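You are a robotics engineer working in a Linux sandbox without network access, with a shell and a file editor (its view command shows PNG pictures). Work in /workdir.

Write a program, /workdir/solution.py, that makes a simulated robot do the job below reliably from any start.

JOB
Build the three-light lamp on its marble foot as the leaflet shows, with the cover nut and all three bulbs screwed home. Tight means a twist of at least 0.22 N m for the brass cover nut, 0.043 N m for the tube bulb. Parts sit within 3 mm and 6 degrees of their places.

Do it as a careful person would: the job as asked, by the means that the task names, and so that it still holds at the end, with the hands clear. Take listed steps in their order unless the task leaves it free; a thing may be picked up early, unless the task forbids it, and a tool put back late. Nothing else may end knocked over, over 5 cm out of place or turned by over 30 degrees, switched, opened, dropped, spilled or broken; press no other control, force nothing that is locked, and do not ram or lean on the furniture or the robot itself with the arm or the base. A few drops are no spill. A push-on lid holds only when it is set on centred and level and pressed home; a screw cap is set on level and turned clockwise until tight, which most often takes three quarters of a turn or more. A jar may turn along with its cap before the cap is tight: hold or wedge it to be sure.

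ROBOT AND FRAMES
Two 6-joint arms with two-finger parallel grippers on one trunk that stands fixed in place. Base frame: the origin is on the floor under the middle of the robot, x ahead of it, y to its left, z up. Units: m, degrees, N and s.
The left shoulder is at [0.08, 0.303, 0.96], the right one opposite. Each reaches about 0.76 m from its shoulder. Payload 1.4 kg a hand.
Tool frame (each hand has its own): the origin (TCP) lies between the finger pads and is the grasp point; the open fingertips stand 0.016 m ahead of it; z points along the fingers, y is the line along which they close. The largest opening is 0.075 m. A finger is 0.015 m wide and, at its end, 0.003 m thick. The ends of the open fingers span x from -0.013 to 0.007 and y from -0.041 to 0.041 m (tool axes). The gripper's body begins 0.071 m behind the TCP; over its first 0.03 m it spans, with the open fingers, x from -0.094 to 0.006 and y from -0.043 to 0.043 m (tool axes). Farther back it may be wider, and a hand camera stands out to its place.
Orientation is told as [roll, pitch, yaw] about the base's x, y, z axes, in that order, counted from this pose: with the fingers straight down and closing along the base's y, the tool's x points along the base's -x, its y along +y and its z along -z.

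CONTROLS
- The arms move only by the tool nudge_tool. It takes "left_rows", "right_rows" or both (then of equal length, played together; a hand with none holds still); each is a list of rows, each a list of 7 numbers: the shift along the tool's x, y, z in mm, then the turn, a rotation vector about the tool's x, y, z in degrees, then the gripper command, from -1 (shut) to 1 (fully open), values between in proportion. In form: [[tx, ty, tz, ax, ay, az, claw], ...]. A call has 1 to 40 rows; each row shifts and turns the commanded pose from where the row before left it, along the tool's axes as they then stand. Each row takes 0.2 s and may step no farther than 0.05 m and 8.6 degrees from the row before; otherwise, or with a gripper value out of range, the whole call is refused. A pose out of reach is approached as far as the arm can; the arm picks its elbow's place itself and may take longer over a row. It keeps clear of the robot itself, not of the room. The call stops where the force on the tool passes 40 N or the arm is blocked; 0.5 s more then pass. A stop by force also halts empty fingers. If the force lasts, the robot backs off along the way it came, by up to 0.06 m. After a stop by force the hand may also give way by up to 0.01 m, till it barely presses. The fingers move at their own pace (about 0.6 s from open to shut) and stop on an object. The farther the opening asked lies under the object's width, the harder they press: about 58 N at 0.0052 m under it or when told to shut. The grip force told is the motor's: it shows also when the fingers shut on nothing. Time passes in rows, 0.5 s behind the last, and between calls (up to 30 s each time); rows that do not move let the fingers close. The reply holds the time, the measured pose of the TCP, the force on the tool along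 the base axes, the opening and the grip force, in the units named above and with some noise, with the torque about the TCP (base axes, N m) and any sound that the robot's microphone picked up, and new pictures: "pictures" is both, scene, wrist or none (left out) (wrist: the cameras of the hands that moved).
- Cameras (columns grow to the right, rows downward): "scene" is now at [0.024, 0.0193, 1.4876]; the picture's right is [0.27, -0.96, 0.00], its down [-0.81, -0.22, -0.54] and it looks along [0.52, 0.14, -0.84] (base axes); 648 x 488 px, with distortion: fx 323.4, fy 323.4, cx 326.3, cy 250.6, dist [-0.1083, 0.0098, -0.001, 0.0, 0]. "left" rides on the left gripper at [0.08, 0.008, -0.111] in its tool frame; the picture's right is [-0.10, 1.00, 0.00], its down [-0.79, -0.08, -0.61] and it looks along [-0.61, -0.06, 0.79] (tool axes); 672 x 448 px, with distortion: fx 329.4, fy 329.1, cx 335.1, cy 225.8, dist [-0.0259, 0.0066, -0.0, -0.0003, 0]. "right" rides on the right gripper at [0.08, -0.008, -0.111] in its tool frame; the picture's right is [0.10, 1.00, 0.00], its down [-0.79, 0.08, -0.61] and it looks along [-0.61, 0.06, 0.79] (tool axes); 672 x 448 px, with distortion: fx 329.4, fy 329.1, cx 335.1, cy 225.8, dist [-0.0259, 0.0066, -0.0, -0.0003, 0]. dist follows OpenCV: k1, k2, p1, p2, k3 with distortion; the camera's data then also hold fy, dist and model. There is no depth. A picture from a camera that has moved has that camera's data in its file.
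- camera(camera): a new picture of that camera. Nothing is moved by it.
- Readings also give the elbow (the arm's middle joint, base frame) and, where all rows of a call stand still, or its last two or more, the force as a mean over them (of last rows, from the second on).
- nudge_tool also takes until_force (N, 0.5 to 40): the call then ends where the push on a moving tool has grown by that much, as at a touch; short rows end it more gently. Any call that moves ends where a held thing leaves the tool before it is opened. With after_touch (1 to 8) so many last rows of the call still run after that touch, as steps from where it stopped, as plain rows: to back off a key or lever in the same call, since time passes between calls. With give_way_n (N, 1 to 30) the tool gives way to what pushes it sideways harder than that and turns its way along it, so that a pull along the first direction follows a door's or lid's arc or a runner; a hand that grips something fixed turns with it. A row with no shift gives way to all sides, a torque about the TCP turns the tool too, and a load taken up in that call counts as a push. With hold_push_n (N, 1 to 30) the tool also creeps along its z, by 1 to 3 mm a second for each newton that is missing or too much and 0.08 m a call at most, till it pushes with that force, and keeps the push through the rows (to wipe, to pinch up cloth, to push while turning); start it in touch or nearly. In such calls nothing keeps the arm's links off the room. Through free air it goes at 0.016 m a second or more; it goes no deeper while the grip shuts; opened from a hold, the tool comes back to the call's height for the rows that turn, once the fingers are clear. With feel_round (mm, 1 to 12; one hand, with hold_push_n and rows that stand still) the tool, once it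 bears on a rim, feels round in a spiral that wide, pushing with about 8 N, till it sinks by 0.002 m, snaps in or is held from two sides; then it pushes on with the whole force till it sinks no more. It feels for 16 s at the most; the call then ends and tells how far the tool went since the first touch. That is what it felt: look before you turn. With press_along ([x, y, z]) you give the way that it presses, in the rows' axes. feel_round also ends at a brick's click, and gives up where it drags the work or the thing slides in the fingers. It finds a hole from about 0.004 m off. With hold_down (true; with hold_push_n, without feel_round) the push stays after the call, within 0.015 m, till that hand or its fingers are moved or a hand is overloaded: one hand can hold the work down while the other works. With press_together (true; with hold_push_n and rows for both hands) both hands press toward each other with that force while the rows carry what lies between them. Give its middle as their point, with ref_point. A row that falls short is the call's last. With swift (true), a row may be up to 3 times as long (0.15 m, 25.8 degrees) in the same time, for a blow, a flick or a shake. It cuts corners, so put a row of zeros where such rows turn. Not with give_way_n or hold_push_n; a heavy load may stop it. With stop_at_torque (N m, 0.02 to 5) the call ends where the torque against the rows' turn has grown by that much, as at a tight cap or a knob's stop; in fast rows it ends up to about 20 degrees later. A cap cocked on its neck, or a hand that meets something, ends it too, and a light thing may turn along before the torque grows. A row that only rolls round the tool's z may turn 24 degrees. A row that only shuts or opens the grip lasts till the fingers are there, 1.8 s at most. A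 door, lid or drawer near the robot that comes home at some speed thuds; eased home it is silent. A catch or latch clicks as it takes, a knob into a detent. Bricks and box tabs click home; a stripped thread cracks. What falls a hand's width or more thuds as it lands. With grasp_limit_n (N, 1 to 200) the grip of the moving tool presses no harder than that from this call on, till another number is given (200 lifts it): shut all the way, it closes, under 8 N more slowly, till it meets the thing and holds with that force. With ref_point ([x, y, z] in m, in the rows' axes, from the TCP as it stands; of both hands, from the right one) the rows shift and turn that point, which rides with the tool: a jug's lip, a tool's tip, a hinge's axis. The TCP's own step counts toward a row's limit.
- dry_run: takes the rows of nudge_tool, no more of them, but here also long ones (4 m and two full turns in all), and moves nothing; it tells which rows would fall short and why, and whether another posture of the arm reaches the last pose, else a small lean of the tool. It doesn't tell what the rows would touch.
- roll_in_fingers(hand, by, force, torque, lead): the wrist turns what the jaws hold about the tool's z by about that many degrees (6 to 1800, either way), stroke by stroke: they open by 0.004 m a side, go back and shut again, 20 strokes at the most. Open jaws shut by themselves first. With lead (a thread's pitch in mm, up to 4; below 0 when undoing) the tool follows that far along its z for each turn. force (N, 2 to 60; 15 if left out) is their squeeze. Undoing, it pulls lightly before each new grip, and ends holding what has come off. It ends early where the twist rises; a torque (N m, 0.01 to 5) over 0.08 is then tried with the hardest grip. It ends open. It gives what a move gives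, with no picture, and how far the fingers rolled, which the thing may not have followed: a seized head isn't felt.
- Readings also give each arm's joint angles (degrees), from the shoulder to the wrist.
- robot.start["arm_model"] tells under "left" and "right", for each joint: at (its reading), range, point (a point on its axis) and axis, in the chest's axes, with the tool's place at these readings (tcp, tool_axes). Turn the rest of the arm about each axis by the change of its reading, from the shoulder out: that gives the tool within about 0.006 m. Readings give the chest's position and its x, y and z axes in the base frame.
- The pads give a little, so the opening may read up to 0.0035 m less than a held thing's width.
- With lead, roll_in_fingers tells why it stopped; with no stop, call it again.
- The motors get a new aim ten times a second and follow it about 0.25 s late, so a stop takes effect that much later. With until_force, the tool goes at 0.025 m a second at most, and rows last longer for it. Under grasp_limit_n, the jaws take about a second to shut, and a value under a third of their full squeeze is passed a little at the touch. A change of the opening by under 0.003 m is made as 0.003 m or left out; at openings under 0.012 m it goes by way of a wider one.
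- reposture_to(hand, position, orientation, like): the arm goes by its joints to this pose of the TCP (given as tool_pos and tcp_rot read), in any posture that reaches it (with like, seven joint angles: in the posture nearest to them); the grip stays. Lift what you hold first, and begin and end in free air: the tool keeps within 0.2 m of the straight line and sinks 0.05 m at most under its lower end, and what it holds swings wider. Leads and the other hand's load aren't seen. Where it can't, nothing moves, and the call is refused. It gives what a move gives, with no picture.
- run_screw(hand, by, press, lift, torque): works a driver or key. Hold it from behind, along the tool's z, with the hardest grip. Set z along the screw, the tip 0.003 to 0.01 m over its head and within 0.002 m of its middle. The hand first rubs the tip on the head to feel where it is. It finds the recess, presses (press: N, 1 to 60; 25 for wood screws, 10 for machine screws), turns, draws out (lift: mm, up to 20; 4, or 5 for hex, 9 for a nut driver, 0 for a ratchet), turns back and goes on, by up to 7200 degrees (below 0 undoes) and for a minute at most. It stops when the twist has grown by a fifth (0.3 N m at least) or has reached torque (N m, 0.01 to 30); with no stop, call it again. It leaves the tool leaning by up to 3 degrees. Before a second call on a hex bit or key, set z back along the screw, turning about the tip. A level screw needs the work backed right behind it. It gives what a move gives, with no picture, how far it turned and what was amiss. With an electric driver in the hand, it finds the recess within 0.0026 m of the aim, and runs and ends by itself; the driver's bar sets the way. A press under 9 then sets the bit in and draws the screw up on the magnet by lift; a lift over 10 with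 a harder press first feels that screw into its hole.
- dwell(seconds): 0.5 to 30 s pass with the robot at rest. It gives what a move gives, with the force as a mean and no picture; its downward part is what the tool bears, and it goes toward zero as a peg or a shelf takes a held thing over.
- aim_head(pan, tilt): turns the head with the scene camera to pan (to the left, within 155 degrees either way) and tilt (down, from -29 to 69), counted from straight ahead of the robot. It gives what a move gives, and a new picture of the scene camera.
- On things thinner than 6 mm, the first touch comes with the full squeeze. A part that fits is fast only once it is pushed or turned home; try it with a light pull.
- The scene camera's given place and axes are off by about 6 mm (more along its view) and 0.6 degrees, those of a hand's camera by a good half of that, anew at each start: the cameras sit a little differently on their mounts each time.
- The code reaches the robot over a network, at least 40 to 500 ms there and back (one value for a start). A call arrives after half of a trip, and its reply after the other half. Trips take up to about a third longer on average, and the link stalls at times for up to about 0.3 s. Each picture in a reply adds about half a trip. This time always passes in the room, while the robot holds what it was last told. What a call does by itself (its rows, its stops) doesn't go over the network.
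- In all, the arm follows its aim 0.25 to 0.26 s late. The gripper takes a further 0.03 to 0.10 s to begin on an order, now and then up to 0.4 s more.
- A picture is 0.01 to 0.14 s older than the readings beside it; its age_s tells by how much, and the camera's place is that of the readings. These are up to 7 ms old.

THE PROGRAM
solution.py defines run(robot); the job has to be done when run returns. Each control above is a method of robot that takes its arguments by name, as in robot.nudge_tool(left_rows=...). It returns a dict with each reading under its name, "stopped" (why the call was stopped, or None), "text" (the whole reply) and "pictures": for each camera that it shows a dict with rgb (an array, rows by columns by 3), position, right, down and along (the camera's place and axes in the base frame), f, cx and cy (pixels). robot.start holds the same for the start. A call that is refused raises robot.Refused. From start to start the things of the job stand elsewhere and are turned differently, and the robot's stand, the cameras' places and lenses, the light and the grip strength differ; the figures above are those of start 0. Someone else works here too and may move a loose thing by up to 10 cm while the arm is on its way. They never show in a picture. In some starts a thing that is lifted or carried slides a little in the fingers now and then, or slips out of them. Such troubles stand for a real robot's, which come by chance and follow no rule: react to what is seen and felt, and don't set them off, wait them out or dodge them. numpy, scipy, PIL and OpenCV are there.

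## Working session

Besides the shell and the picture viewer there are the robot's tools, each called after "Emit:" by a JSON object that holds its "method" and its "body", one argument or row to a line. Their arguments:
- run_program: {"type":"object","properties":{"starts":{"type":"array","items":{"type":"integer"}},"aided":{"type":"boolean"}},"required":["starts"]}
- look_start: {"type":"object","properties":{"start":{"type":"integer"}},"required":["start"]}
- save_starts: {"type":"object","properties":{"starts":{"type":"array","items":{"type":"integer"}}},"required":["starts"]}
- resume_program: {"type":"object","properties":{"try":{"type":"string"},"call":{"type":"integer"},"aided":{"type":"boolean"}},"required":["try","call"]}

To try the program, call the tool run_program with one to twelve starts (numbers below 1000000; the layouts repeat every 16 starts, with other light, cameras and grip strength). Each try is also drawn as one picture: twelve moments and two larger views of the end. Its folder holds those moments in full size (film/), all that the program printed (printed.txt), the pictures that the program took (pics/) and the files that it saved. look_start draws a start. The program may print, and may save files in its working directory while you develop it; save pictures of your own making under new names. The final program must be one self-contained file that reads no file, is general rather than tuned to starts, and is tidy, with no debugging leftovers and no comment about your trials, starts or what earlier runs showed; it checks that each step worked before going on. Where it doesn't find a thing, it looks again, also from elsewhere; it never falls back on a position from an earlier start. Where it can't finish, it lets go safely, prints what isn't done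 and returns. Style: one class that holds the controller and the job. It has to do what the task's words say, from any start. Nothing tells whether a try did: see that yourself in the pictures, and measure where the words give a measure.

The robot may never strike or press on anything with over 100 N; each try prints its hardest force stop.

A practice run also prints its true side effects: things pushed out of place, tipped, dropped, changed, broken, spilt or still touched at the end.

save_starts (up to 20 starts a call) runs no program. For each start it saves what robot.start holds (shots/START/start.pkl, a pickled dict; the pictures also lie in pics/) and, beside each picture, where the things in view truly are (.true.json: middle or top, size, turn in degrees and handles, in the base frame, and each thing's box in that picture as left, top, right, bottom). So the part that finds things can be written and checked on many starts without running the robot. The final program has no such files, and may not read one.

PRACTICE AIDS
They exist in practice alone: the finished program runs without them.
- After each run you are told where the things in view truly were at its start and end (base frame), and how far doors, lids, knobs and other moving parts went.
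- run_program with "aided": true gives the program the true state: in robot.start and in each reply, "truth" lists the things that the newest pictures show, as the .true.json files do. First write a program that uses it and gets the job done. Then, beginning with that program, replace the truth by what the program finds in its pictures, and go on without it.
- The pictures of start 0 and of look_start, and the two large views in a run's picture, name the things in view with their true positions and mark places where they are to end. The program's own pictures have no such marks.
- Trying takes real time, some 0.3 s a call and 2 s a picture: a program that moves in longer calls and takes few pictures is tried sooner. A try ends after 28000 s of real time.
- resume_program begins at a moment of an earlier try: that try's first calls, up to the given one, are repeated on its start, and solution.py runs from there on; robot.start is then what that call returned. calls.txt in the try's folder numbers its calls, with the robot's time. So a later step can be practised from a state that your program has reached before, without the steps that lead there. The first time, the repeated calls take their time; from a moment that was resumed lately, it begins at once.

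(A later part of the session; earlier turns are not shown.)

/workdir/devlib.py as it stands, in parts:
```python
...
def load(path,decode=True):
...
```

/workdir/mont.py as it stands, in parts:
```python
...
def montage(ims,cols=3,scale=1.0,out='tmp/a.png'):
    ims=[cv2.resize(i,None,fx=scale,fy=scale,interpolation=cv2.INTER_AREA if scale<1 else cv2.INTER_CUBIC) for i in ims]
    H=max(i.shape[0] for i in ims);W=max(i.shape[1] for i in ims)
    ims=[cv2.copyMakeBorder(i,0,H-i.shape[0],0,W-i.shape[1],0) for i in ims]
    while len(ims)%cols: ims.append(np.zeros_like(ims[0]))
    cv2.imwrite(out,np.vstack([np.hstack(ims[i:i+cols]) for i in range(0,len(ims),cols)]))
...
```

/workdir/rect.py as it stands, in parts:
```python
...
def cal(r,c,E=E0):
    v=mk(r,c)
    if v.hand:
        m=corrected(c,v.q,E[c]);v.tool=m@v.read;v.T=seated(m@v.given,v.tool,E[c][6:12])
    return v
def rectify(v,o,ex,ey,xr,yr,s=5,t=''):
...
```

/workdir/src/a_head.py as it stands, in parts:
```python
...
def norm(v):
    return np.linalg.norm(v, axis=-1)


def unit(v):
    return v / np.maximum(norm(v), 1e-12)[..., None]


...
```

```bash
cd /workdir && cat devlib.py mont.py zoom.py t_ba.py rect.py solution.py
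```

```text
import numpy as np, cv2, pickle, time
from scipy.spatial.transform import Rotation as Rot
R0=np.diag([-1.,1,-1])
def rpy2R(r): return Rot.from_euler('xyz',r,degrees=True).as_matrix()@R0
def R2rpy(R): return Rot.from_matrix(R@R0).as_euler('xyz',degrees=True)
class Rec:
    """wraps robot, logs all calls"""
    def __init__(s,robot,name='log.pkl'):
        s._r=robot; s.start=robot.start; s.Refused=robot.Refused; s._f=open(name,'wb'); s._n=0; s._put('start',{},robot.start)
    def _put(s,name,kw,r):
        r2=dict(r)
        if 'pictures' in r2 and r2['pictures']:
            r2['pictures']={c:{k:(v if k!='rgb' else cv2.imencode('.png',v)[1]) for k,v in p.items()} for c,p in r['pictures'].items()}
        pickle.dump(dict(n=s._n,name=name,kw=kw,r=r2,wall=time.time()),s._f); s._f.flush()
    def __getattr__(s,name):
        f=getattr(s._r,name)
        def g(**kw):
            r=f(**kw); s._n+=1; s._put(name,kw,r); return r
        return g
def load(path,decode=True):
    out=[]
    with open(path,'rb') as f:
        while True:
            try: e=pickle.load(f)
            except Exception: break
            if decode and isinstance(e,dict) and 'r' in e:
                for p in (e['r'].get('pictures') or {}).values(): p['rgb']=cv2.imdecode(p['rgb'],1)
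            out.append(e)
    return out
class Dev:
    def __init__(s,robot):
        s.robot=Rec(robot); s.last=robot.start; s.claw={'left':1,'right':1}
        s.cmd={h:s.pose(h) for h in ('left','right')}; s.out=open('dev.txt','w')
    def say(s,*a): print(*a,file=s.out,flush=True)
    def pose(s,h): return np.array(s.last[h+'_tool_pos']),rpy2R(s.last[h+'_tcp_rot'])
    def rows(s,h,p,R,frm,step=0.03,astep=7):
        p0,Ra=frm
        rv=Rot.from_matrix(Ra.T@R).as_rotvec()
        n=int(max(1,np.ceil(np.linalg.norm(p-p0)/step),np.ceil(np.degrees(np.linalg.norm(rv))/astep)))
        rows=[];Rc=Ra
        for i in range(n):
            rows.append([float(v) for v in (*(Rc.T@(p-p0)/n*1000),*np.degrees(rv/n),s.claw[h])])
            Rc=Rc@Rot.from_rotvec(rv/n).as_matrix()
        return rows
    def move(s,h,p,rpy,frm='meas',**kw):
        p=np.array(p,float);R=rpy2R(rpy) if np.size(rpy)==3 else rpy
        rows=s.rows(h,p,R,s.pose(h) if frm=='meas' else s.cmd[h])
        s.last=s.robot.nudge_tool(**{h+'_rows':rows},**kw); s.cmd[h]=(p,R)
        q,Q=s.pose(h)
        s.say(s.robot._n,h,'t',s.last['clock'],'want',np.round(p,4),np.round(R2rpy(R),1),'err mm',np.round((q-p)*1000,1),'rot',np.round(np.degrees(Rot.from_matrix(Q@R.T).as_rotvec()),1),'F',s.last[h+'_force'],s.last['stopped'])
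        return s.last
    def raw(s,h,rows,**kw):
        p0,Ra=s.pose(h)
        s.last=s.robot.nudge_tool(**{h+'_rows':rows},**kw)
        q,Q=s.pose(h)
        s.say(s.robot._n,h,'t',s.last['clock'],'raw',np.round(np.sum(rows,0)[:6],2),'moved',np.round(Ra.T@(q-p0)*1000,1),np.round(np.degrees(Rot.from_matrix(Ra.T@Q).as_rotvec()),1),'pos',q,'F',s.last[h+'_force'],'w',s.last[h+'_gripper_width'],s.last[h+'_grasp_force'],s.last['stopped'])
        return s.last
import sys,cv2,numpy as np
from devlib import load
def montage(ims,cols=3,scale=1.0,out='tmp/a.png'):
    ims=[cv2.resize(i,None,fx=scale,fy=scale,interpolation=cv2.INTER_AREA if scale<1 else cv2.INTER_CUBIC) for i in ims]
    H=max(i.shape[0] for i in ims);W=max(i.shape[1] for i in ims)
    ims=[cv2.copyMakeBorder(i,0,H-i.shape[0],0,W-i.shape[1],0) for i in ims]
    while len(ims)%cols: ims.append(np.zeros_like(ims[0]))
    cv2.imwrite(out,np.vstack([np.hstack(ims[i:i+cols]) for i in range(0,len(ims),cols)]))
def tag(im,t):
    im=np.ascontiguousarray(im).copy(); cv2.putText(im,str(t),(3,16),0,0.55,(0,255,255),2); return im
if __name__=='__main__':
    L=load(sys.argv[1]+'/log.pkl'); a,b=int(sys.argv[2]),int(sys.argv[3]); cols=int(sys.argv[4]); sc=float(sys.argv[5])
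    crop=[int(v) for v in sys.argv[6].split(',')] if len(sys.argv)>6 else None
    ims=[]
    for e in L:
        if a<=e['n']<=b:
            for c,p in (e['r'].get('pictures') or {}).items():
                im=p['rgb'][:,:,::-1]
                if crop and c!='scene': im=im[crop[1]:crop[3],crop[0]:crop[2]]
                elif crop: continue
                ims.append(tag(im if c=='scene' else im[::-1,::-1],f"{e['n']}{c[0]}"))
    montage(ims,cols,sc)
import sys,cv2,numpy as np
from devlib import load
from mont import montage,tag
def crop(L,n,c,x,y,w,s,gam=.65):
    e=[e for e in L if e['n']==n][0];P=e['r']['pictures'];p=P[[k for k in P if k[0]==c][0]];im=p['rgb'][:,:,::-1]
    if c!='s': im=im[::-1,::-1]
    im=cv2.copyMakeBorder(im,w,w,w,w,0)[y+w-w//2:y+w+w//2,x+w-w//2:x+w+w//2]
    im=cv2.resize(im,(s,s),interpolation=cv2.INTER_CUBIC)
    return tag((255*(im/255.)**gam).astype(np.uint8),f'{n}{c}')
if __name__=='__main__':
    L=load(sys.argv[1]+'/log.pkl');ims=[]
    for a in sys.argv[4:]:
        n,c,x,y,w=a.split(',');ims.append(crop(L,int(n),c,int(x),int(y),int(w),int(sys.argv[3])))
    montage(ims,int(sys.argv[2]))
import sys,pickle,time
exec(open('src/a_head.py').read())
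from devlib import load,rpy2R
np.set_printoptions(precision=2,suppress=True,linewidth=170)
def mk(r,c):
    p=r['pictures'][c];v=Record(hand=c if c!='scene' else None,rgb=p['rgb'],given=camera_pose(p),K=np.array([[p['f'],0,p['cx']],[0,p['fy'],p['cy']],[0,0,1.]]),dist=np.array(p['dist'],float))
    v.T=v.given; v.open=np.ones(p['rgb'].shape[:2],np.uint8)
    if v.hand:
        v.q=np.radians(np.array(r[c+'_joint angles'])[[0,1,3,4,5,6]]);v.read=pose(r[c+'_tool_pos']);v.read[:3,:3]=rpy2R(r[c+'_tcp_rot']);v.width=r[c+'_gripper_width']
        P=np.array([[245,170],[255,175],[245,335],[330,335],[330,365],[412,385],[415,185],[430,180],[575,340],[545,447],[140,447],[60,345]])
        if c=='left': P=P*[-1,1]+[671,0]
        cv2.fillPoly(v.open,[P.astype(np.int32)],0)
    return v
if __name__=='__main__':
  for run in sys.argv[1:]:
    V=[mk(e['r'],c) for e in load(run+'/log.pkl')[1:] for c in e['r']['pictures']]
    for sub in (V,V[0:1]+V[1::4],V[0:1]+V[3::4]):
        t=time.time();E,D,X=bundle_adjust(sub);sc=np.r_[[1/DEG]*6,[1000]*3,[1/DEG]*3,1]
        print(len(sub),len(X),round(time.time()-t,1),'scene',(sub[0].T[:3,3]-sub[0].given[:3,3])*1000)
        for h in HANDS: print(' ',h,E[h]*sc,'\n      ',D[h]*sc)
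        z=X[(X[:,0]<.6)&(X[:,0]>.3)&(abs(X[:,1])<.3)&(abs(X[:,2]-.74)<.008),2];print('  table',len(z),np.median(z)*1000)
        if sub is V: pickle.dump((E,X),open(run+'/cal.pkl','wb'))
import sys,pickle
from t_ba import *
from mont import montage,tag
E0=pickle.load(open('runs/006_start0/cal.pkl','rb'))[0]
def toolof(r,h,E=E0):
    q=np.radians(np.array(r[h+'_joint angles'])[[0,1,3,4,5,6]]);T=pose(r[h+'_tool_pos']);T[:3,:3]=rpy2R(r[h+'_tcp_rot']);return corrected(h,q,E[h])@T
def cal(r,c,E=E0):
    v=mk(r,c)
    if v.hand:
        m=corrected(c,v.q,E[c]);v.tool=m@v.read;v.T=seated(m@v.given,v.tool,E[c][6:12])
    return v
def rectify(v,o,ex,ey,xr,yr,s=5,t=''):
    xs=np.arange(xr[0],xr[1],1/s);ys=np.arange(yr[1],yr[0],-1/s)
    P=o+(xs[None,:,None]*ex+ys[:,None,None]*ey)*MM
    uv=project(v,P)[0].astype(np.float32);im=cv2.remap(v.rgb[:,:,::-1].copy(),uv[...,0],uv[...,1],cv2.INTER_CUBIC)
    im=(255*(im/255.)**.6).astype(np.uint8)
    for x in range(-200,200,10):
        for y in range(-200,200,10):
            cv2.circle(im,(int((x-xr[0])*s),int((yr[1]-y)*s)),1+(x==0 or y==0),(0,255,0) if x and y else (0,0,255),-1)
        cv2.putText(im,str(x),(int((x-xr[0])*s)-8,im.shape[0]-4),0,.35,(0,255,255));cv2.putText(im,str(x),(0,int((yr[1]-x)*s)+3),0,.35,(0,255,255))
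    return tag(im,'     '+t)
if __name__=='__main__':
    L={e['n']:e['r'] for e in load('runs/008_start0/log.pkl')}
    ims=[]
    for n,c,y in ((21,'left',.003),(78,'right',-.026)):
        T=toolof(L[n],OTHER[c]);ims.append(rectify(cal(L[n],c),T[:3,3]+y*T[:3,1],T[:3,0],-T[:3,2],(-100,30),(-25,100),5,str(n)))
    T=toolof(L[38],'right');ims.append(rectify(cal(L[38],'left'),T[:3,3]-.005*T[:3,0],T[:3,1],-T[:3,2],(-60,60),(-25,100),5,'38 yz'))
    L7={e['n']:e['r'] for e in load('runs/007_start0/log.pkl')}
    for n in (2,4,5):
        v=cal(L7[n],'right');T=v.tool;ims.append(rectify(v,T[:3,3]+.003*T[:3,0],T[:3,1],-T[:3,2],(-45,85) if n==2 else (-65,65),(-25,100),5,f'{n} w={v.width}'))
    montage(ims,3)
import sys, pickle
sys.path.insert(0,'/workdir')
exec(open('/workdir/src/a_head.py').read()+open('/workdir/src/c_ctl.py').read())
from devlib import Rec
def run(robot):
    robot=Rec(robot); b=LampBuilder(robot); b.errors=pickle.load(open('/workdir/runs/006_start0/cal.pkl','rb'))[0]
    tp=lambda x,y,z,h,t: tool_pose(np.array([x,y,z]),h*DEG,t*DEG)
    def g(h,*T,**k):
        if not b.glide(h,*T,**k): print(robot._n,b.reply['stopped'],[(k,v) for k,v in b.reply.items() if 'reach' in k])
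    def show(h,name,x,y,z,hd,tl,N=20,heads=(0,55)):
        o=OTHER[h];s=SIDE[h]
        g(h,tp(x,y,.92,hd,tl));g(h,tp(x,y,z+.04,hd,tl),pictures='wrist');g(h,tp(x,y,z,hd,tl),step=.01,pictures='wrist')
        w=b.grip(h,0,N,pictures='wrist');print(robot._n,name,'width',w,b.reply[h+'_grasp_force'],end=' ')
        g(h,tp(x,y,.93,hd,tl),step=.02,rest=4,pictures='wrist');print('F',b.force(h),b.width(h))
        for k in heads:
            g(h,tp(.36,.01*s,.97,-s*k,tl),rest=1);robot.camera(camera=o)
        g(h,tp(x,y,.93,hd,tl));g(h,tp(x,y,z+.001,hd,tl),step=.015);b.grip(h,.075);g(h,tp(x,y,.93,hd,tl))
    g('left',tp(.3,.3,1.0,-40,40),tp(.36,.085,.985,-90,62))
    show('right','column',.319,-.221,.797,10,15)
    show('right','nut',.304,-.052,.772,30,20)
    show('right','arm',.411+.035*np.cos(-129*DEG),-.098+.035*np.sin(-129*DEG),.812,60,25,30,(-25,20,60))
    show('right','hub',.356,.088,.757,35,20)
    g('right',tp(.3,-.2,1.0,30,30));g('left',tp(.3,.3,1.0,-20,25));g('right',tp(.36,-.085,.985,90,62))
    show('left','sleeve',.291,.326,.787,0,20)
    show('left','cup',.338,.5,.757,0,15)
    show('left','shade',.32,.6,.81,40,20,10)
```

```bash
cd /workdir && python - <<'E'
import re
s=open('rect.py').read()
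s=s.replace("L={e['n']:e['r'] for e in load('runs/008_start0/log.pkl')}","L=merged('runs/008_start0')")
s=s.replace("L7={e['n']:e['r'] for e in load('runs/007_start0/log.pkl')}","L7=merged('runs/007_start0')")
s=s.replace("def toolof","def merged(run):\n    L={};last={}\n    for e in load(run+'/log.pkl'):\n        last={**last,'pictures':{},**e['r']};L[e['n']]=last\n    return L\ndef toolof",1)
open('rect.py','w').write(s)
E
python rect.py; python - <<'E'
import sys; sys.path.insert(0,'/workdir')
from devlib import load
L=load('/workdir/runs/008_start0/log.pkl')
for n in (5,8): print(L[n]['name'],{k:(v if k not in('pictures',) else {c:{a:b for a,b in p.items() if a!='rgb'} for c,p in v.items()}) for k,v in L[n]['r'].items()})
E
```

```text
nudge_tool {'stopped': None, 'text': "clock: 15.1\nleft_tool_pos: [0.3645, 0.083, 0.9948]\nleft_tcp_rot: [5.1, -63.9, -95.2]\nleft_force: [0.1, 0.6, 0.3]\nleft_mean force: [-0.4, -0.06, -0.21]\nleft_moment: [0.02, 0.02, 0.02]\nleft_gripper_width: 0.075\nleft_grasp_force: 0.0\nleft_joint angles: [16.1, 2.1, 0.0, 113.7, 33.8, 30.5, -58.3]\nleft_elbow: [0.089, 0.292, 1.2239]\nright_tool_pos: [0.3308, -0.2195, 0.8024]\nright_tcp_rot: [-1.5, -17.7, 10.3]\nright_force: [-0.6, 0.2, 1.2]\nright_mean force: [-0.2, 0.15, 0.56]\nright_moment: [0.0, -0.04, -0.03]\nright_gripper_width: 0.0362\nright_grasp_force: 17.0\nright_joint angles: [17.7, 11.0, 0.0, 136.6, 15.1, 93.7, 7.0]\nright_elbow: [0.127, -0.2789, 1.2191]\nright joints allow a turn about the tool's z of: [110.0, -130.0]\nchest position: [0.0, 0.0001, 0.96]\nchest axes: [[1.0, 0.0, 0.0], [0.0, 1.0, 0.0], [0.0, 0.0, 1.0]]\nhead pan, tilt: [15.4, 57.5]", 'clock': 15.1, 'left_tool_pos': [0.3645, 0.083, 0.9948], 'left_tcp_rot': [5.1, -63.9, -95.2], 'left_force': [0.1, 0.6, 0.3], 'left_mean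 force': [-0.4, -0.06, -0.21], 'left_moment': [0.02, 0.02, 0.02], 'left_gripper_width': 0.075, 'left_grasp_force': 0.0, 'left_joint angles': [16.1, 2.1, 0.0, 113.7, 33.8, 30.5, -58.3], 'left_elbow': [0.089, 0.292, 1.2239], 'right_tool_pos': [0.3308, -0.2195, 0.8024], 'right_tcp_rot': [-1.5, -17.7, 10.3], 'right_force': [-0.6, 0.2, 1.2], 'right_mean force': [-0.2, 0.15, 0.56], 'right_moment': [0.0, -0.04, -0.03], 'right_gripper_width': 0.0362, 'right_grasp_force': 17.0, 'right_joint angles': [17.7, 11.0, 0.0, 136.6, 15.1, 93.7, 7.0], 'right_elbow': [0.127, -0.2789, 1.2191], "right joints allow a turn about the tool's z of": [110.0, -130.0], 'chest position': [0.0, 0.0001, 0.96], 'chest axes': [[1.0, 0.0, 0.0], [0.0, 1.0, 0.0], [0.0, 0.0, 1.0]], 'head pan, tilt': [15.4, 57.5], 'truth': [{'name': 'marble lamp foot', 'centre': [0.459, 0.216, 0.799], 'size': [0.136, 0.136, 0.118], 'yaw': 2.0, 'tilt': 0, 'foot_top_z': [0.74, 0.858]}, {'name': 'turned red column', 'centre': [0.317, -0.224, 0.769], 'size': [0.048, 0.046, 0.058], 'yaw': 137.0, 'tilt': 0, 'foot_top_z': [0.74, 0.798]}, {'name': 'brass arm hub', 'centre': [0.356, 0.088, 0.751], 'size': [0.058, 0.058, 0.022], 'yaw': 32.0, 'tilt': 0, 'foot_top_z': [0.74, 0.761]}, {'name': 'black lamp arm', 'centre': [0.411, -0.098, 0.78], 'size': [0.099, 0.029, 0.08], 'yaw': -129.0, 'tilt': 0, 'foot_top_z': [0.74, 0.82]}, {'name': 'brass drip cup', 'centre': [0.338, 0.5, 0.745], 'size': [0.051, 0.051, 0.011], 'yaw': -7.0, 'tilt': 0, 'foot_top_z': [0.74, 0.751]}, {'name': 'cream candle sleeve', 'centre': [0.291, 0.326, 0.765], 'size': [0.038, 0.038, 0.05], 'yaw': -117.0, 'tilt': 0, 'foot_top_z': [0.74, 0.79]}, {'name': 'indigo candle shade', 'centre': [0.32, 0.6, 0.775], 'size': [0.098, 0.098, 0.07], 'yaw': -90.0, 'tilt': 0, 'foot_top_z':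 [0.74, 0.81]}, {'name': 'black lamp arm', 'centre': [0.506, 0.033, 0.78], 'size': [0.099, 0.029, 0.08], 'yaw': -4.0, 'tilt': 0, 'foot_top_z': [0.74, 0.82]}, {'name': 'brass drip cup', 'centre': [0.379, 0.349, 0.745], 'size': [0.051, 0.051, 0.011], 'yaw': 33.0, 'tilt': 0, 'foot_top_z': [0.74, 0.751]}, {'name': 'cream candle sleeve', 'centre': [0.317, 0.73, 0.765], 'size': [0.038, 0.038, 0.05], 'yaw': -89.0, 'tilt': 0, 'foot_top_z': [0.74, 0.79]}, {'name': 'indigo candle shade', 'centre': [0.472, 0.597, 0.775], 'size': [0.098, 0.098, 0.07], 'yaw': -110.0, 'tilt': 0, 'foot_top_z': [0.74, 0.81]}, {'name': 'black lamp arm', 'centre': [0.239, 0.117, 0.78], 'size': [0.099, 0.029, 0.08], 'yaw': -114.0, 'tilt': 0, 'foot_top_z': [0.74, 0.82]}, {'name': 'brass drip cup', 'centre': [0.497, 0.362, 0.745], 'size': [0.051, 0.051, 0.011], 'yaw': -64.0, 'tilt': 0, 'foot_top_z': [0.74, 0.751]}, {'name': 'cream candle sleeve', 'centre': [0.328, 0.245, 0.765], 'size': [0.038, 0.038, 0.05], 'yaw': 114.0, 'tilt': 0, 'foot_top_z': [0.74, 0.79]}, {'name': 'indigo candle shade', 'centre': [0.476, 0.466, 0.775], 'size': [0.098, 0.098, 0.07], 'yaw': -92.0, 'tilt': 0, 'foot_top_z': [0.74, 0.81]}, {'name': 'brass cover nut', 'centre': [0.304, -0.052, 0.761], 'size': [0.054, 0.054, 0.042], 'yaw': 99.0, 'tilt': 0, 'foot_top_z': [0.74, 0.782]}], 'pictures': {'right': {'position': array([ 0.2233, -0.2439,  0.884 ]), 'right': array([-0.2615,  0.9636, -0.0549]), 'down': array([0.5387, 0.1929, 0.8201]), 'along': array([ 0.8008,  0.1848, -0.5695]), 'f': 329.4, 'cx': 335.1, 'cy': 225.8, 'fy': 329.1, 'dist': array([-0.0259,  0.0066, -0.    , -0.0003,  0.    ]), 'model': 'radial', 'age_s': 0.028}}}
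camera {'stopped': None, 'text': 'taken', 'taken': '', 'truth': [{'name': 'marble lamp foot', 'centre': [0.459, 0.216, 0.799], 'size': [0.136, 0.136, 0.118], 'yaw': 2.0, 'tilt': 0, 'foot_top_z': [0.74, 0.858]}, {'name': 'turned red column', 'centre': [0.354, -0.013, 0.942], 'size': [0.048, 0.046, 0.058], 'yaw': 128.0, 'tilt': 0, 'foot_top_z': [0.913, 0.972]}, {'name': 'brass arm hub', 'centre': [0.356, 0.088, 0.751], 'size': [0.058, 0.058, 0.022], 'yaw': 32.0, 'tilt': 0, 'foot_top_z': [0.74, 0.761]}, {'name': 'black lamp arm', 'centre': [0.411, -0.098, 0.78], 'size': [0.099, 0.029, 0.08], 'yaw': -129.0, 'tilt': 0, 'foot_top_z': [0.74, 0.82]}, {'name': 'brass drip cup', 'centre': [0.338, 0.5, 0.745], 'size': [0.051, 0.051, 0.011], 'yaw': -7.0, 'tilt': 0, 'foot_top_z': [0.74, 0.751]}, {'name': 'cream candle sleeve', 'centre': [0.291, 0.326, 0.765], 'size': [0.038, 0.038, 0.05], 'yaw': -117.0, 'tilt': 0, 'foot_top_z': [0.74, 0.79]}, {'name': 'indigo candle shade', 'centre': [0.32, 0.6, 0.775], 'size': [0.098, 0.098, 0.07], 'yaw': -90.0, 'tilt': 0, 'foot_top_z': [0.74, 0.81]}, {'name': 'black lamp arm', 'centre': [0.506, 0.033, 0.78], 'size': [0.099, 0.029, 0.08], 'yaw': -4.0, 'tilt': 0, 'foot_top_z': [0.74, 0.82]}, {'name': 'brass drip cup', 'centre': [0.379, 0.349, 0.745], 'size': [0.051, 0.051, 0.011], 'yaw': 33.0, 'tilt': 0, 'foot_top_z': [0.74, 0.751]}, {'name': 'cream candle sleeve', 'centre': [0.317, 0.73, 0.765], 'size': [0.038, 0.038, 0.05], 'yaw': -89.0, 'tilt': 0, 'foot_top_z': [0.74, 0.79]}, {'name': 'indigo candle shade', 'centre': [0.472, 0.597, 0.775], 'size': [0.098, 0.098, 0.07], 'yaw': -110.0, 'tilt': 0, 'foot_top_z': [0.74, 0.81]}, {'name': 'black lamp arm', 'centre': [0.239, 0.117, 0.78], 'size': [0.099, 0.029, 0.08], 'yaw': -114.0, 'tilt': 0, 'foot_top_z':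 [0.74, 0.82]}, {'name': 'brass drip cup', 'centre': [0.497, 0.362, 0.745], 'size': [0.051, 0.051, 0.011], 'yaw': -64.0, 'tilt': 0, 'foot_top_z': [0.74, 0.751]}, {'name': 'cream candle sleeve', 'centre': [0.328, 0.245, 0.765], 'size': [0.038, 0.038, 0.05], 'yaw': 114.0, 'tilt': 0, 'foot_top_z': [0.74, 0.79]}, {'name': 'indigo candle shade', 'centre': [0.476, 0.466, 0.775], 'size': [0.098, 0.098, 0.07], 'yaw': -92.0, 'tilt': 0, 'foot_top_z': [0.74, 0.81]}, {'name': 'brass cover nut', 'centre': [0.304, -0.052, 0.761], 'size': [0.054, 0.054, 0.042], 'yaw': 99.0, 'tilt': 0, 'foot_top_z': [0.74, 0.782]}], 'pictures': {'left': {'position': array([0.3753, 0.2182, 0.9707]), 'right': array([ 0.9905, -0.0534,  0.1269]), 'down': array([-0.1134,  0.2063,  0.9719]), 'along': array([-0.0781, -0.977 ,  0.1983]), 'f': 329.4, 'cx': 335.1, 'cy': 225.8, 'fy': 329.1, 'dist': array([-0.0259,  0.0066, -0.    , -0.0003,  0.    ]), 'model': 'radial', 'age_s': 0.03}}}
```

View /workdir/tmp/a.png

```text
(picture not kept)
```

View /workdir/start0/pics/000_scene.png

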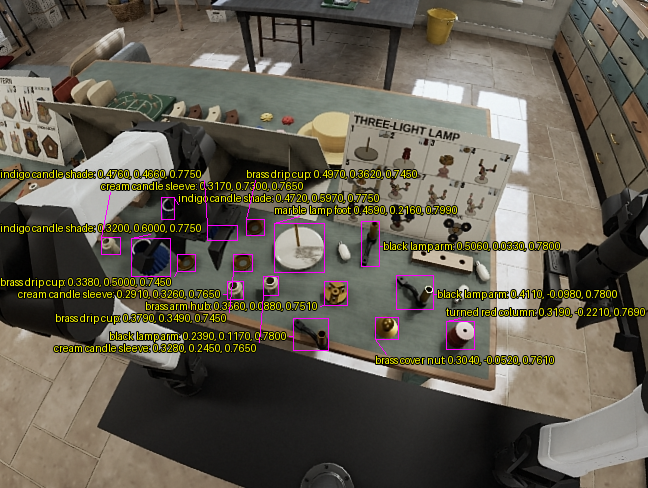

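```bash
cd /workdir
python mont.py runs/005_start0 1 60 5 0.55; python - <<'E'
import cv2;print(cv2.imread('/workdir/tmp/a.png').shape)
E
```

```text
(2412, 1850, 3)
```

View /workdir/tmp/a.png

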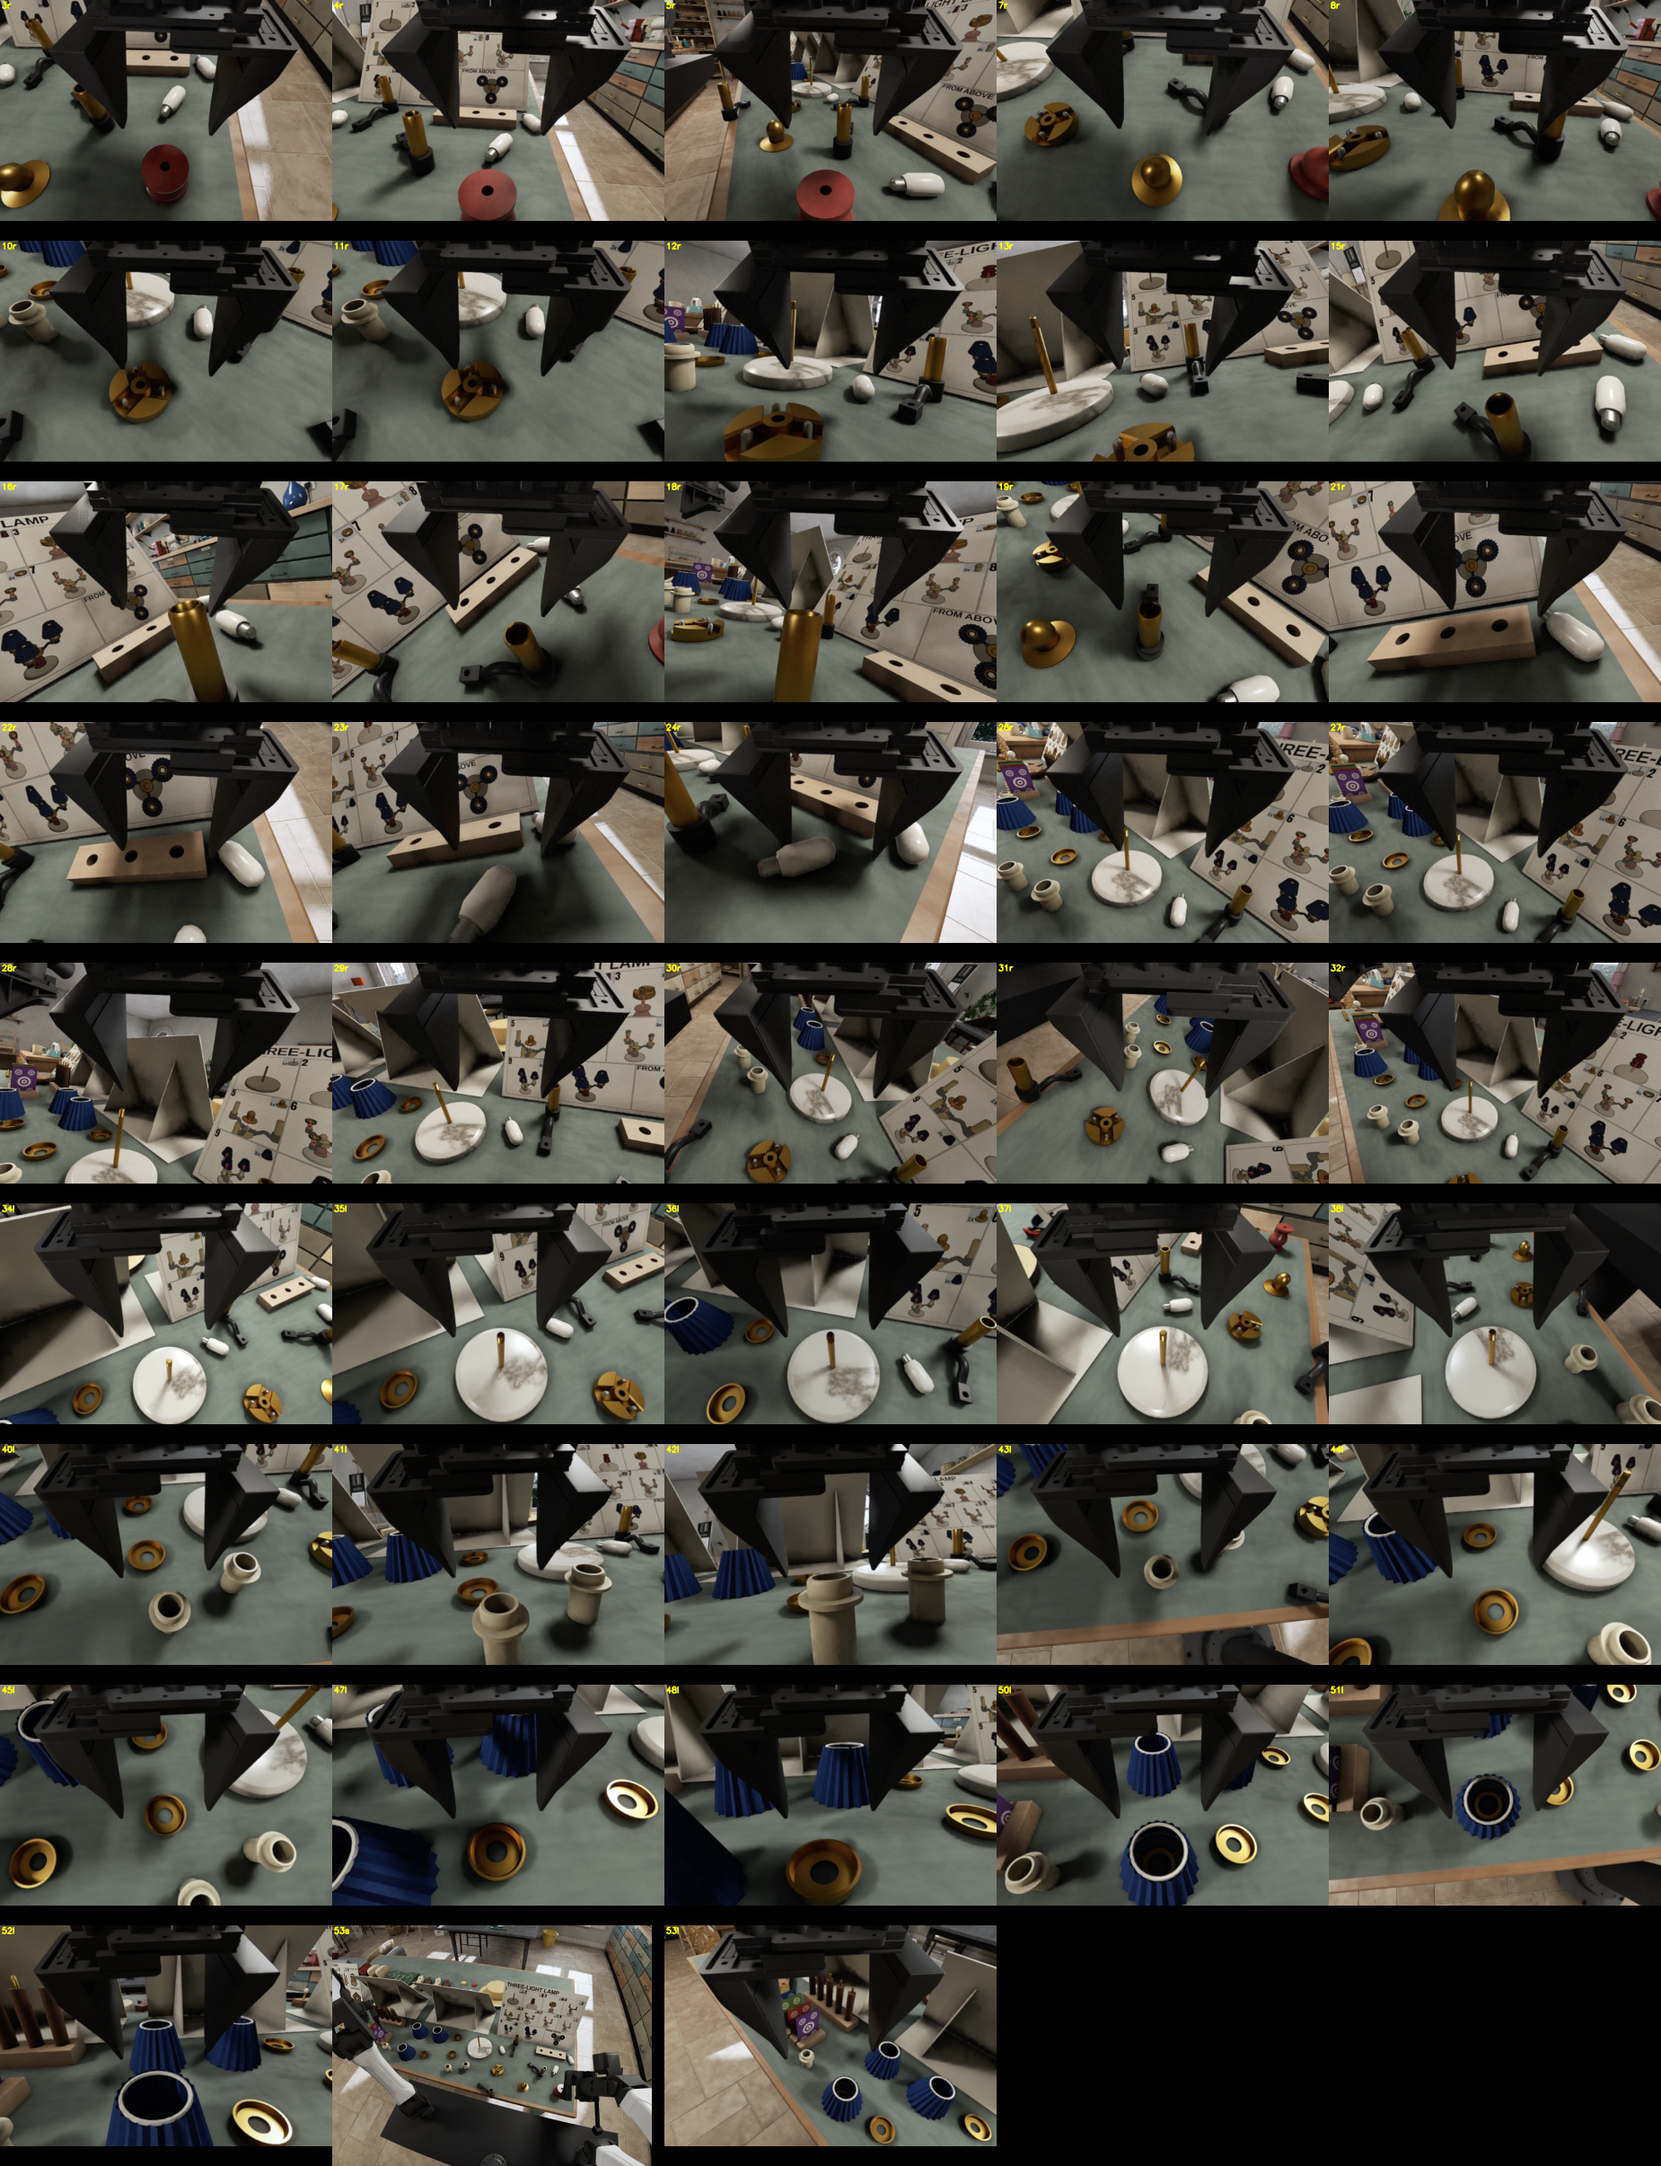

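```bash
cd /workdir && cat > tmp/r2.py <<'E'
import sys;sys.path.insert(0,'/workdir')
from rect import *
L=merged('runs/008_start0');M=merged('runs/005_start0')
def tr(r,name,near=None):
    c=[t for t in r['truth'] if name in t['name']]
    if near is None: return max(c,key=lambda t:t['centre'][2])
    return min(c,key=lambda t:norm(np.array(t['centre'][:2])-near))
def side(v,o,xr,yr,s,t,ex=None):
    d=unit((o-v.T[:3,3])*(1,1,0))
    if ex is None: ex=np.cross(d,UP)
    return rectify(v,o,ex,UP,xr,yr,s,t)
if __name__=='__main__':
  ims=[]
  for n,c,name in ((8,'left','column'),(65,'right','sleeve'),(67,'right','sleeve'),(78,'right','cup'),(91,'right','shade')):
    t=tr(L[n],name);o=np.array(t['centre'][:2]+t['foot_top_z'][:1]);v=cal(L[n],c);print(n,t,(v.T[:3,3]-o)*1000)
    ims.append(side(v,o,(-30,30) if name!='shade' else (-55,55),(-8,64) if name!='shade' else (-20,100),8 if name!='shade' else 4.4,str(n)))
  o=np.array([.304,-.052,.74]);v=cal(M[5],'right');ims.append(side(v,o,(-30,30),(-15,57),8,'5 nut'));print((v.T[:3,3]-o)*1000)
  v=cal(M[18],'right');ims.append(side(v,o,(-30,30),(-15,57),8,'18 nut'));print((v.T[:3,3]-o)*1000)
  v=cal(M[8],'right');ims.append(side(v,o,(-30,30),(-15,57),8,'8 nut'));print((v.T[:3,3]-o)*1000)
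  montage(ims,4)
E
python tmp/r2.py
```

```text
8 {'name': 'turned red column', 'centre': [0.354, -0.013, 0.942], 'size': [0.048, 0.046, 0.058], 'yaw': 128.0, 'tilt': 0, 'foot_top_z': [0.913, 0.972]} [ 12.85 234.03  53.78]
65 {'name': 'cream candle sleeve', 'centre': [0.359, 0.009, 0.951], 'size': [0.038, 0.038, 0.05], 'yaw': -118.0, 'tilt': 1, 'foot_top_z': [0.926, 0.977]} [  11.92 -209.69   25.89]
67 {'name': 'cream candle sleeve', 'centre': [0.36, 0.015, 0.95], 'size': [0.038, 0.038, 0.05], 'yaw': -173.0, 'tilt': 1, 'foot_top_z': [0.925, 0.976]} [  11.02 -215.69   26.88]
78 {'name': 'brass drip cup', 'centre': [0.356, 0.01, 0.96], 'size': [0.051, 0.051, 0.011], 'yaw': -2.0, 'tilt': 0, 'foot_top_z': [0.954, 0.965]} [  15.34 -210.6    -1.81]
91 {'name': 'indigo candle shade', 'centre': [0.358, 0.01, 0.934], 'size': [0.098, 0.098, 0.07], 'yaw': -130.0, 'tilt': 1, 'foot_top_z': [0.899, 0.97]} [  13.44 -210.3    53.18]
[ -29.01 -245.99  154.93]
[  28.92 -141.07   92.43]
[-87.8  -13.53 127.75]
```

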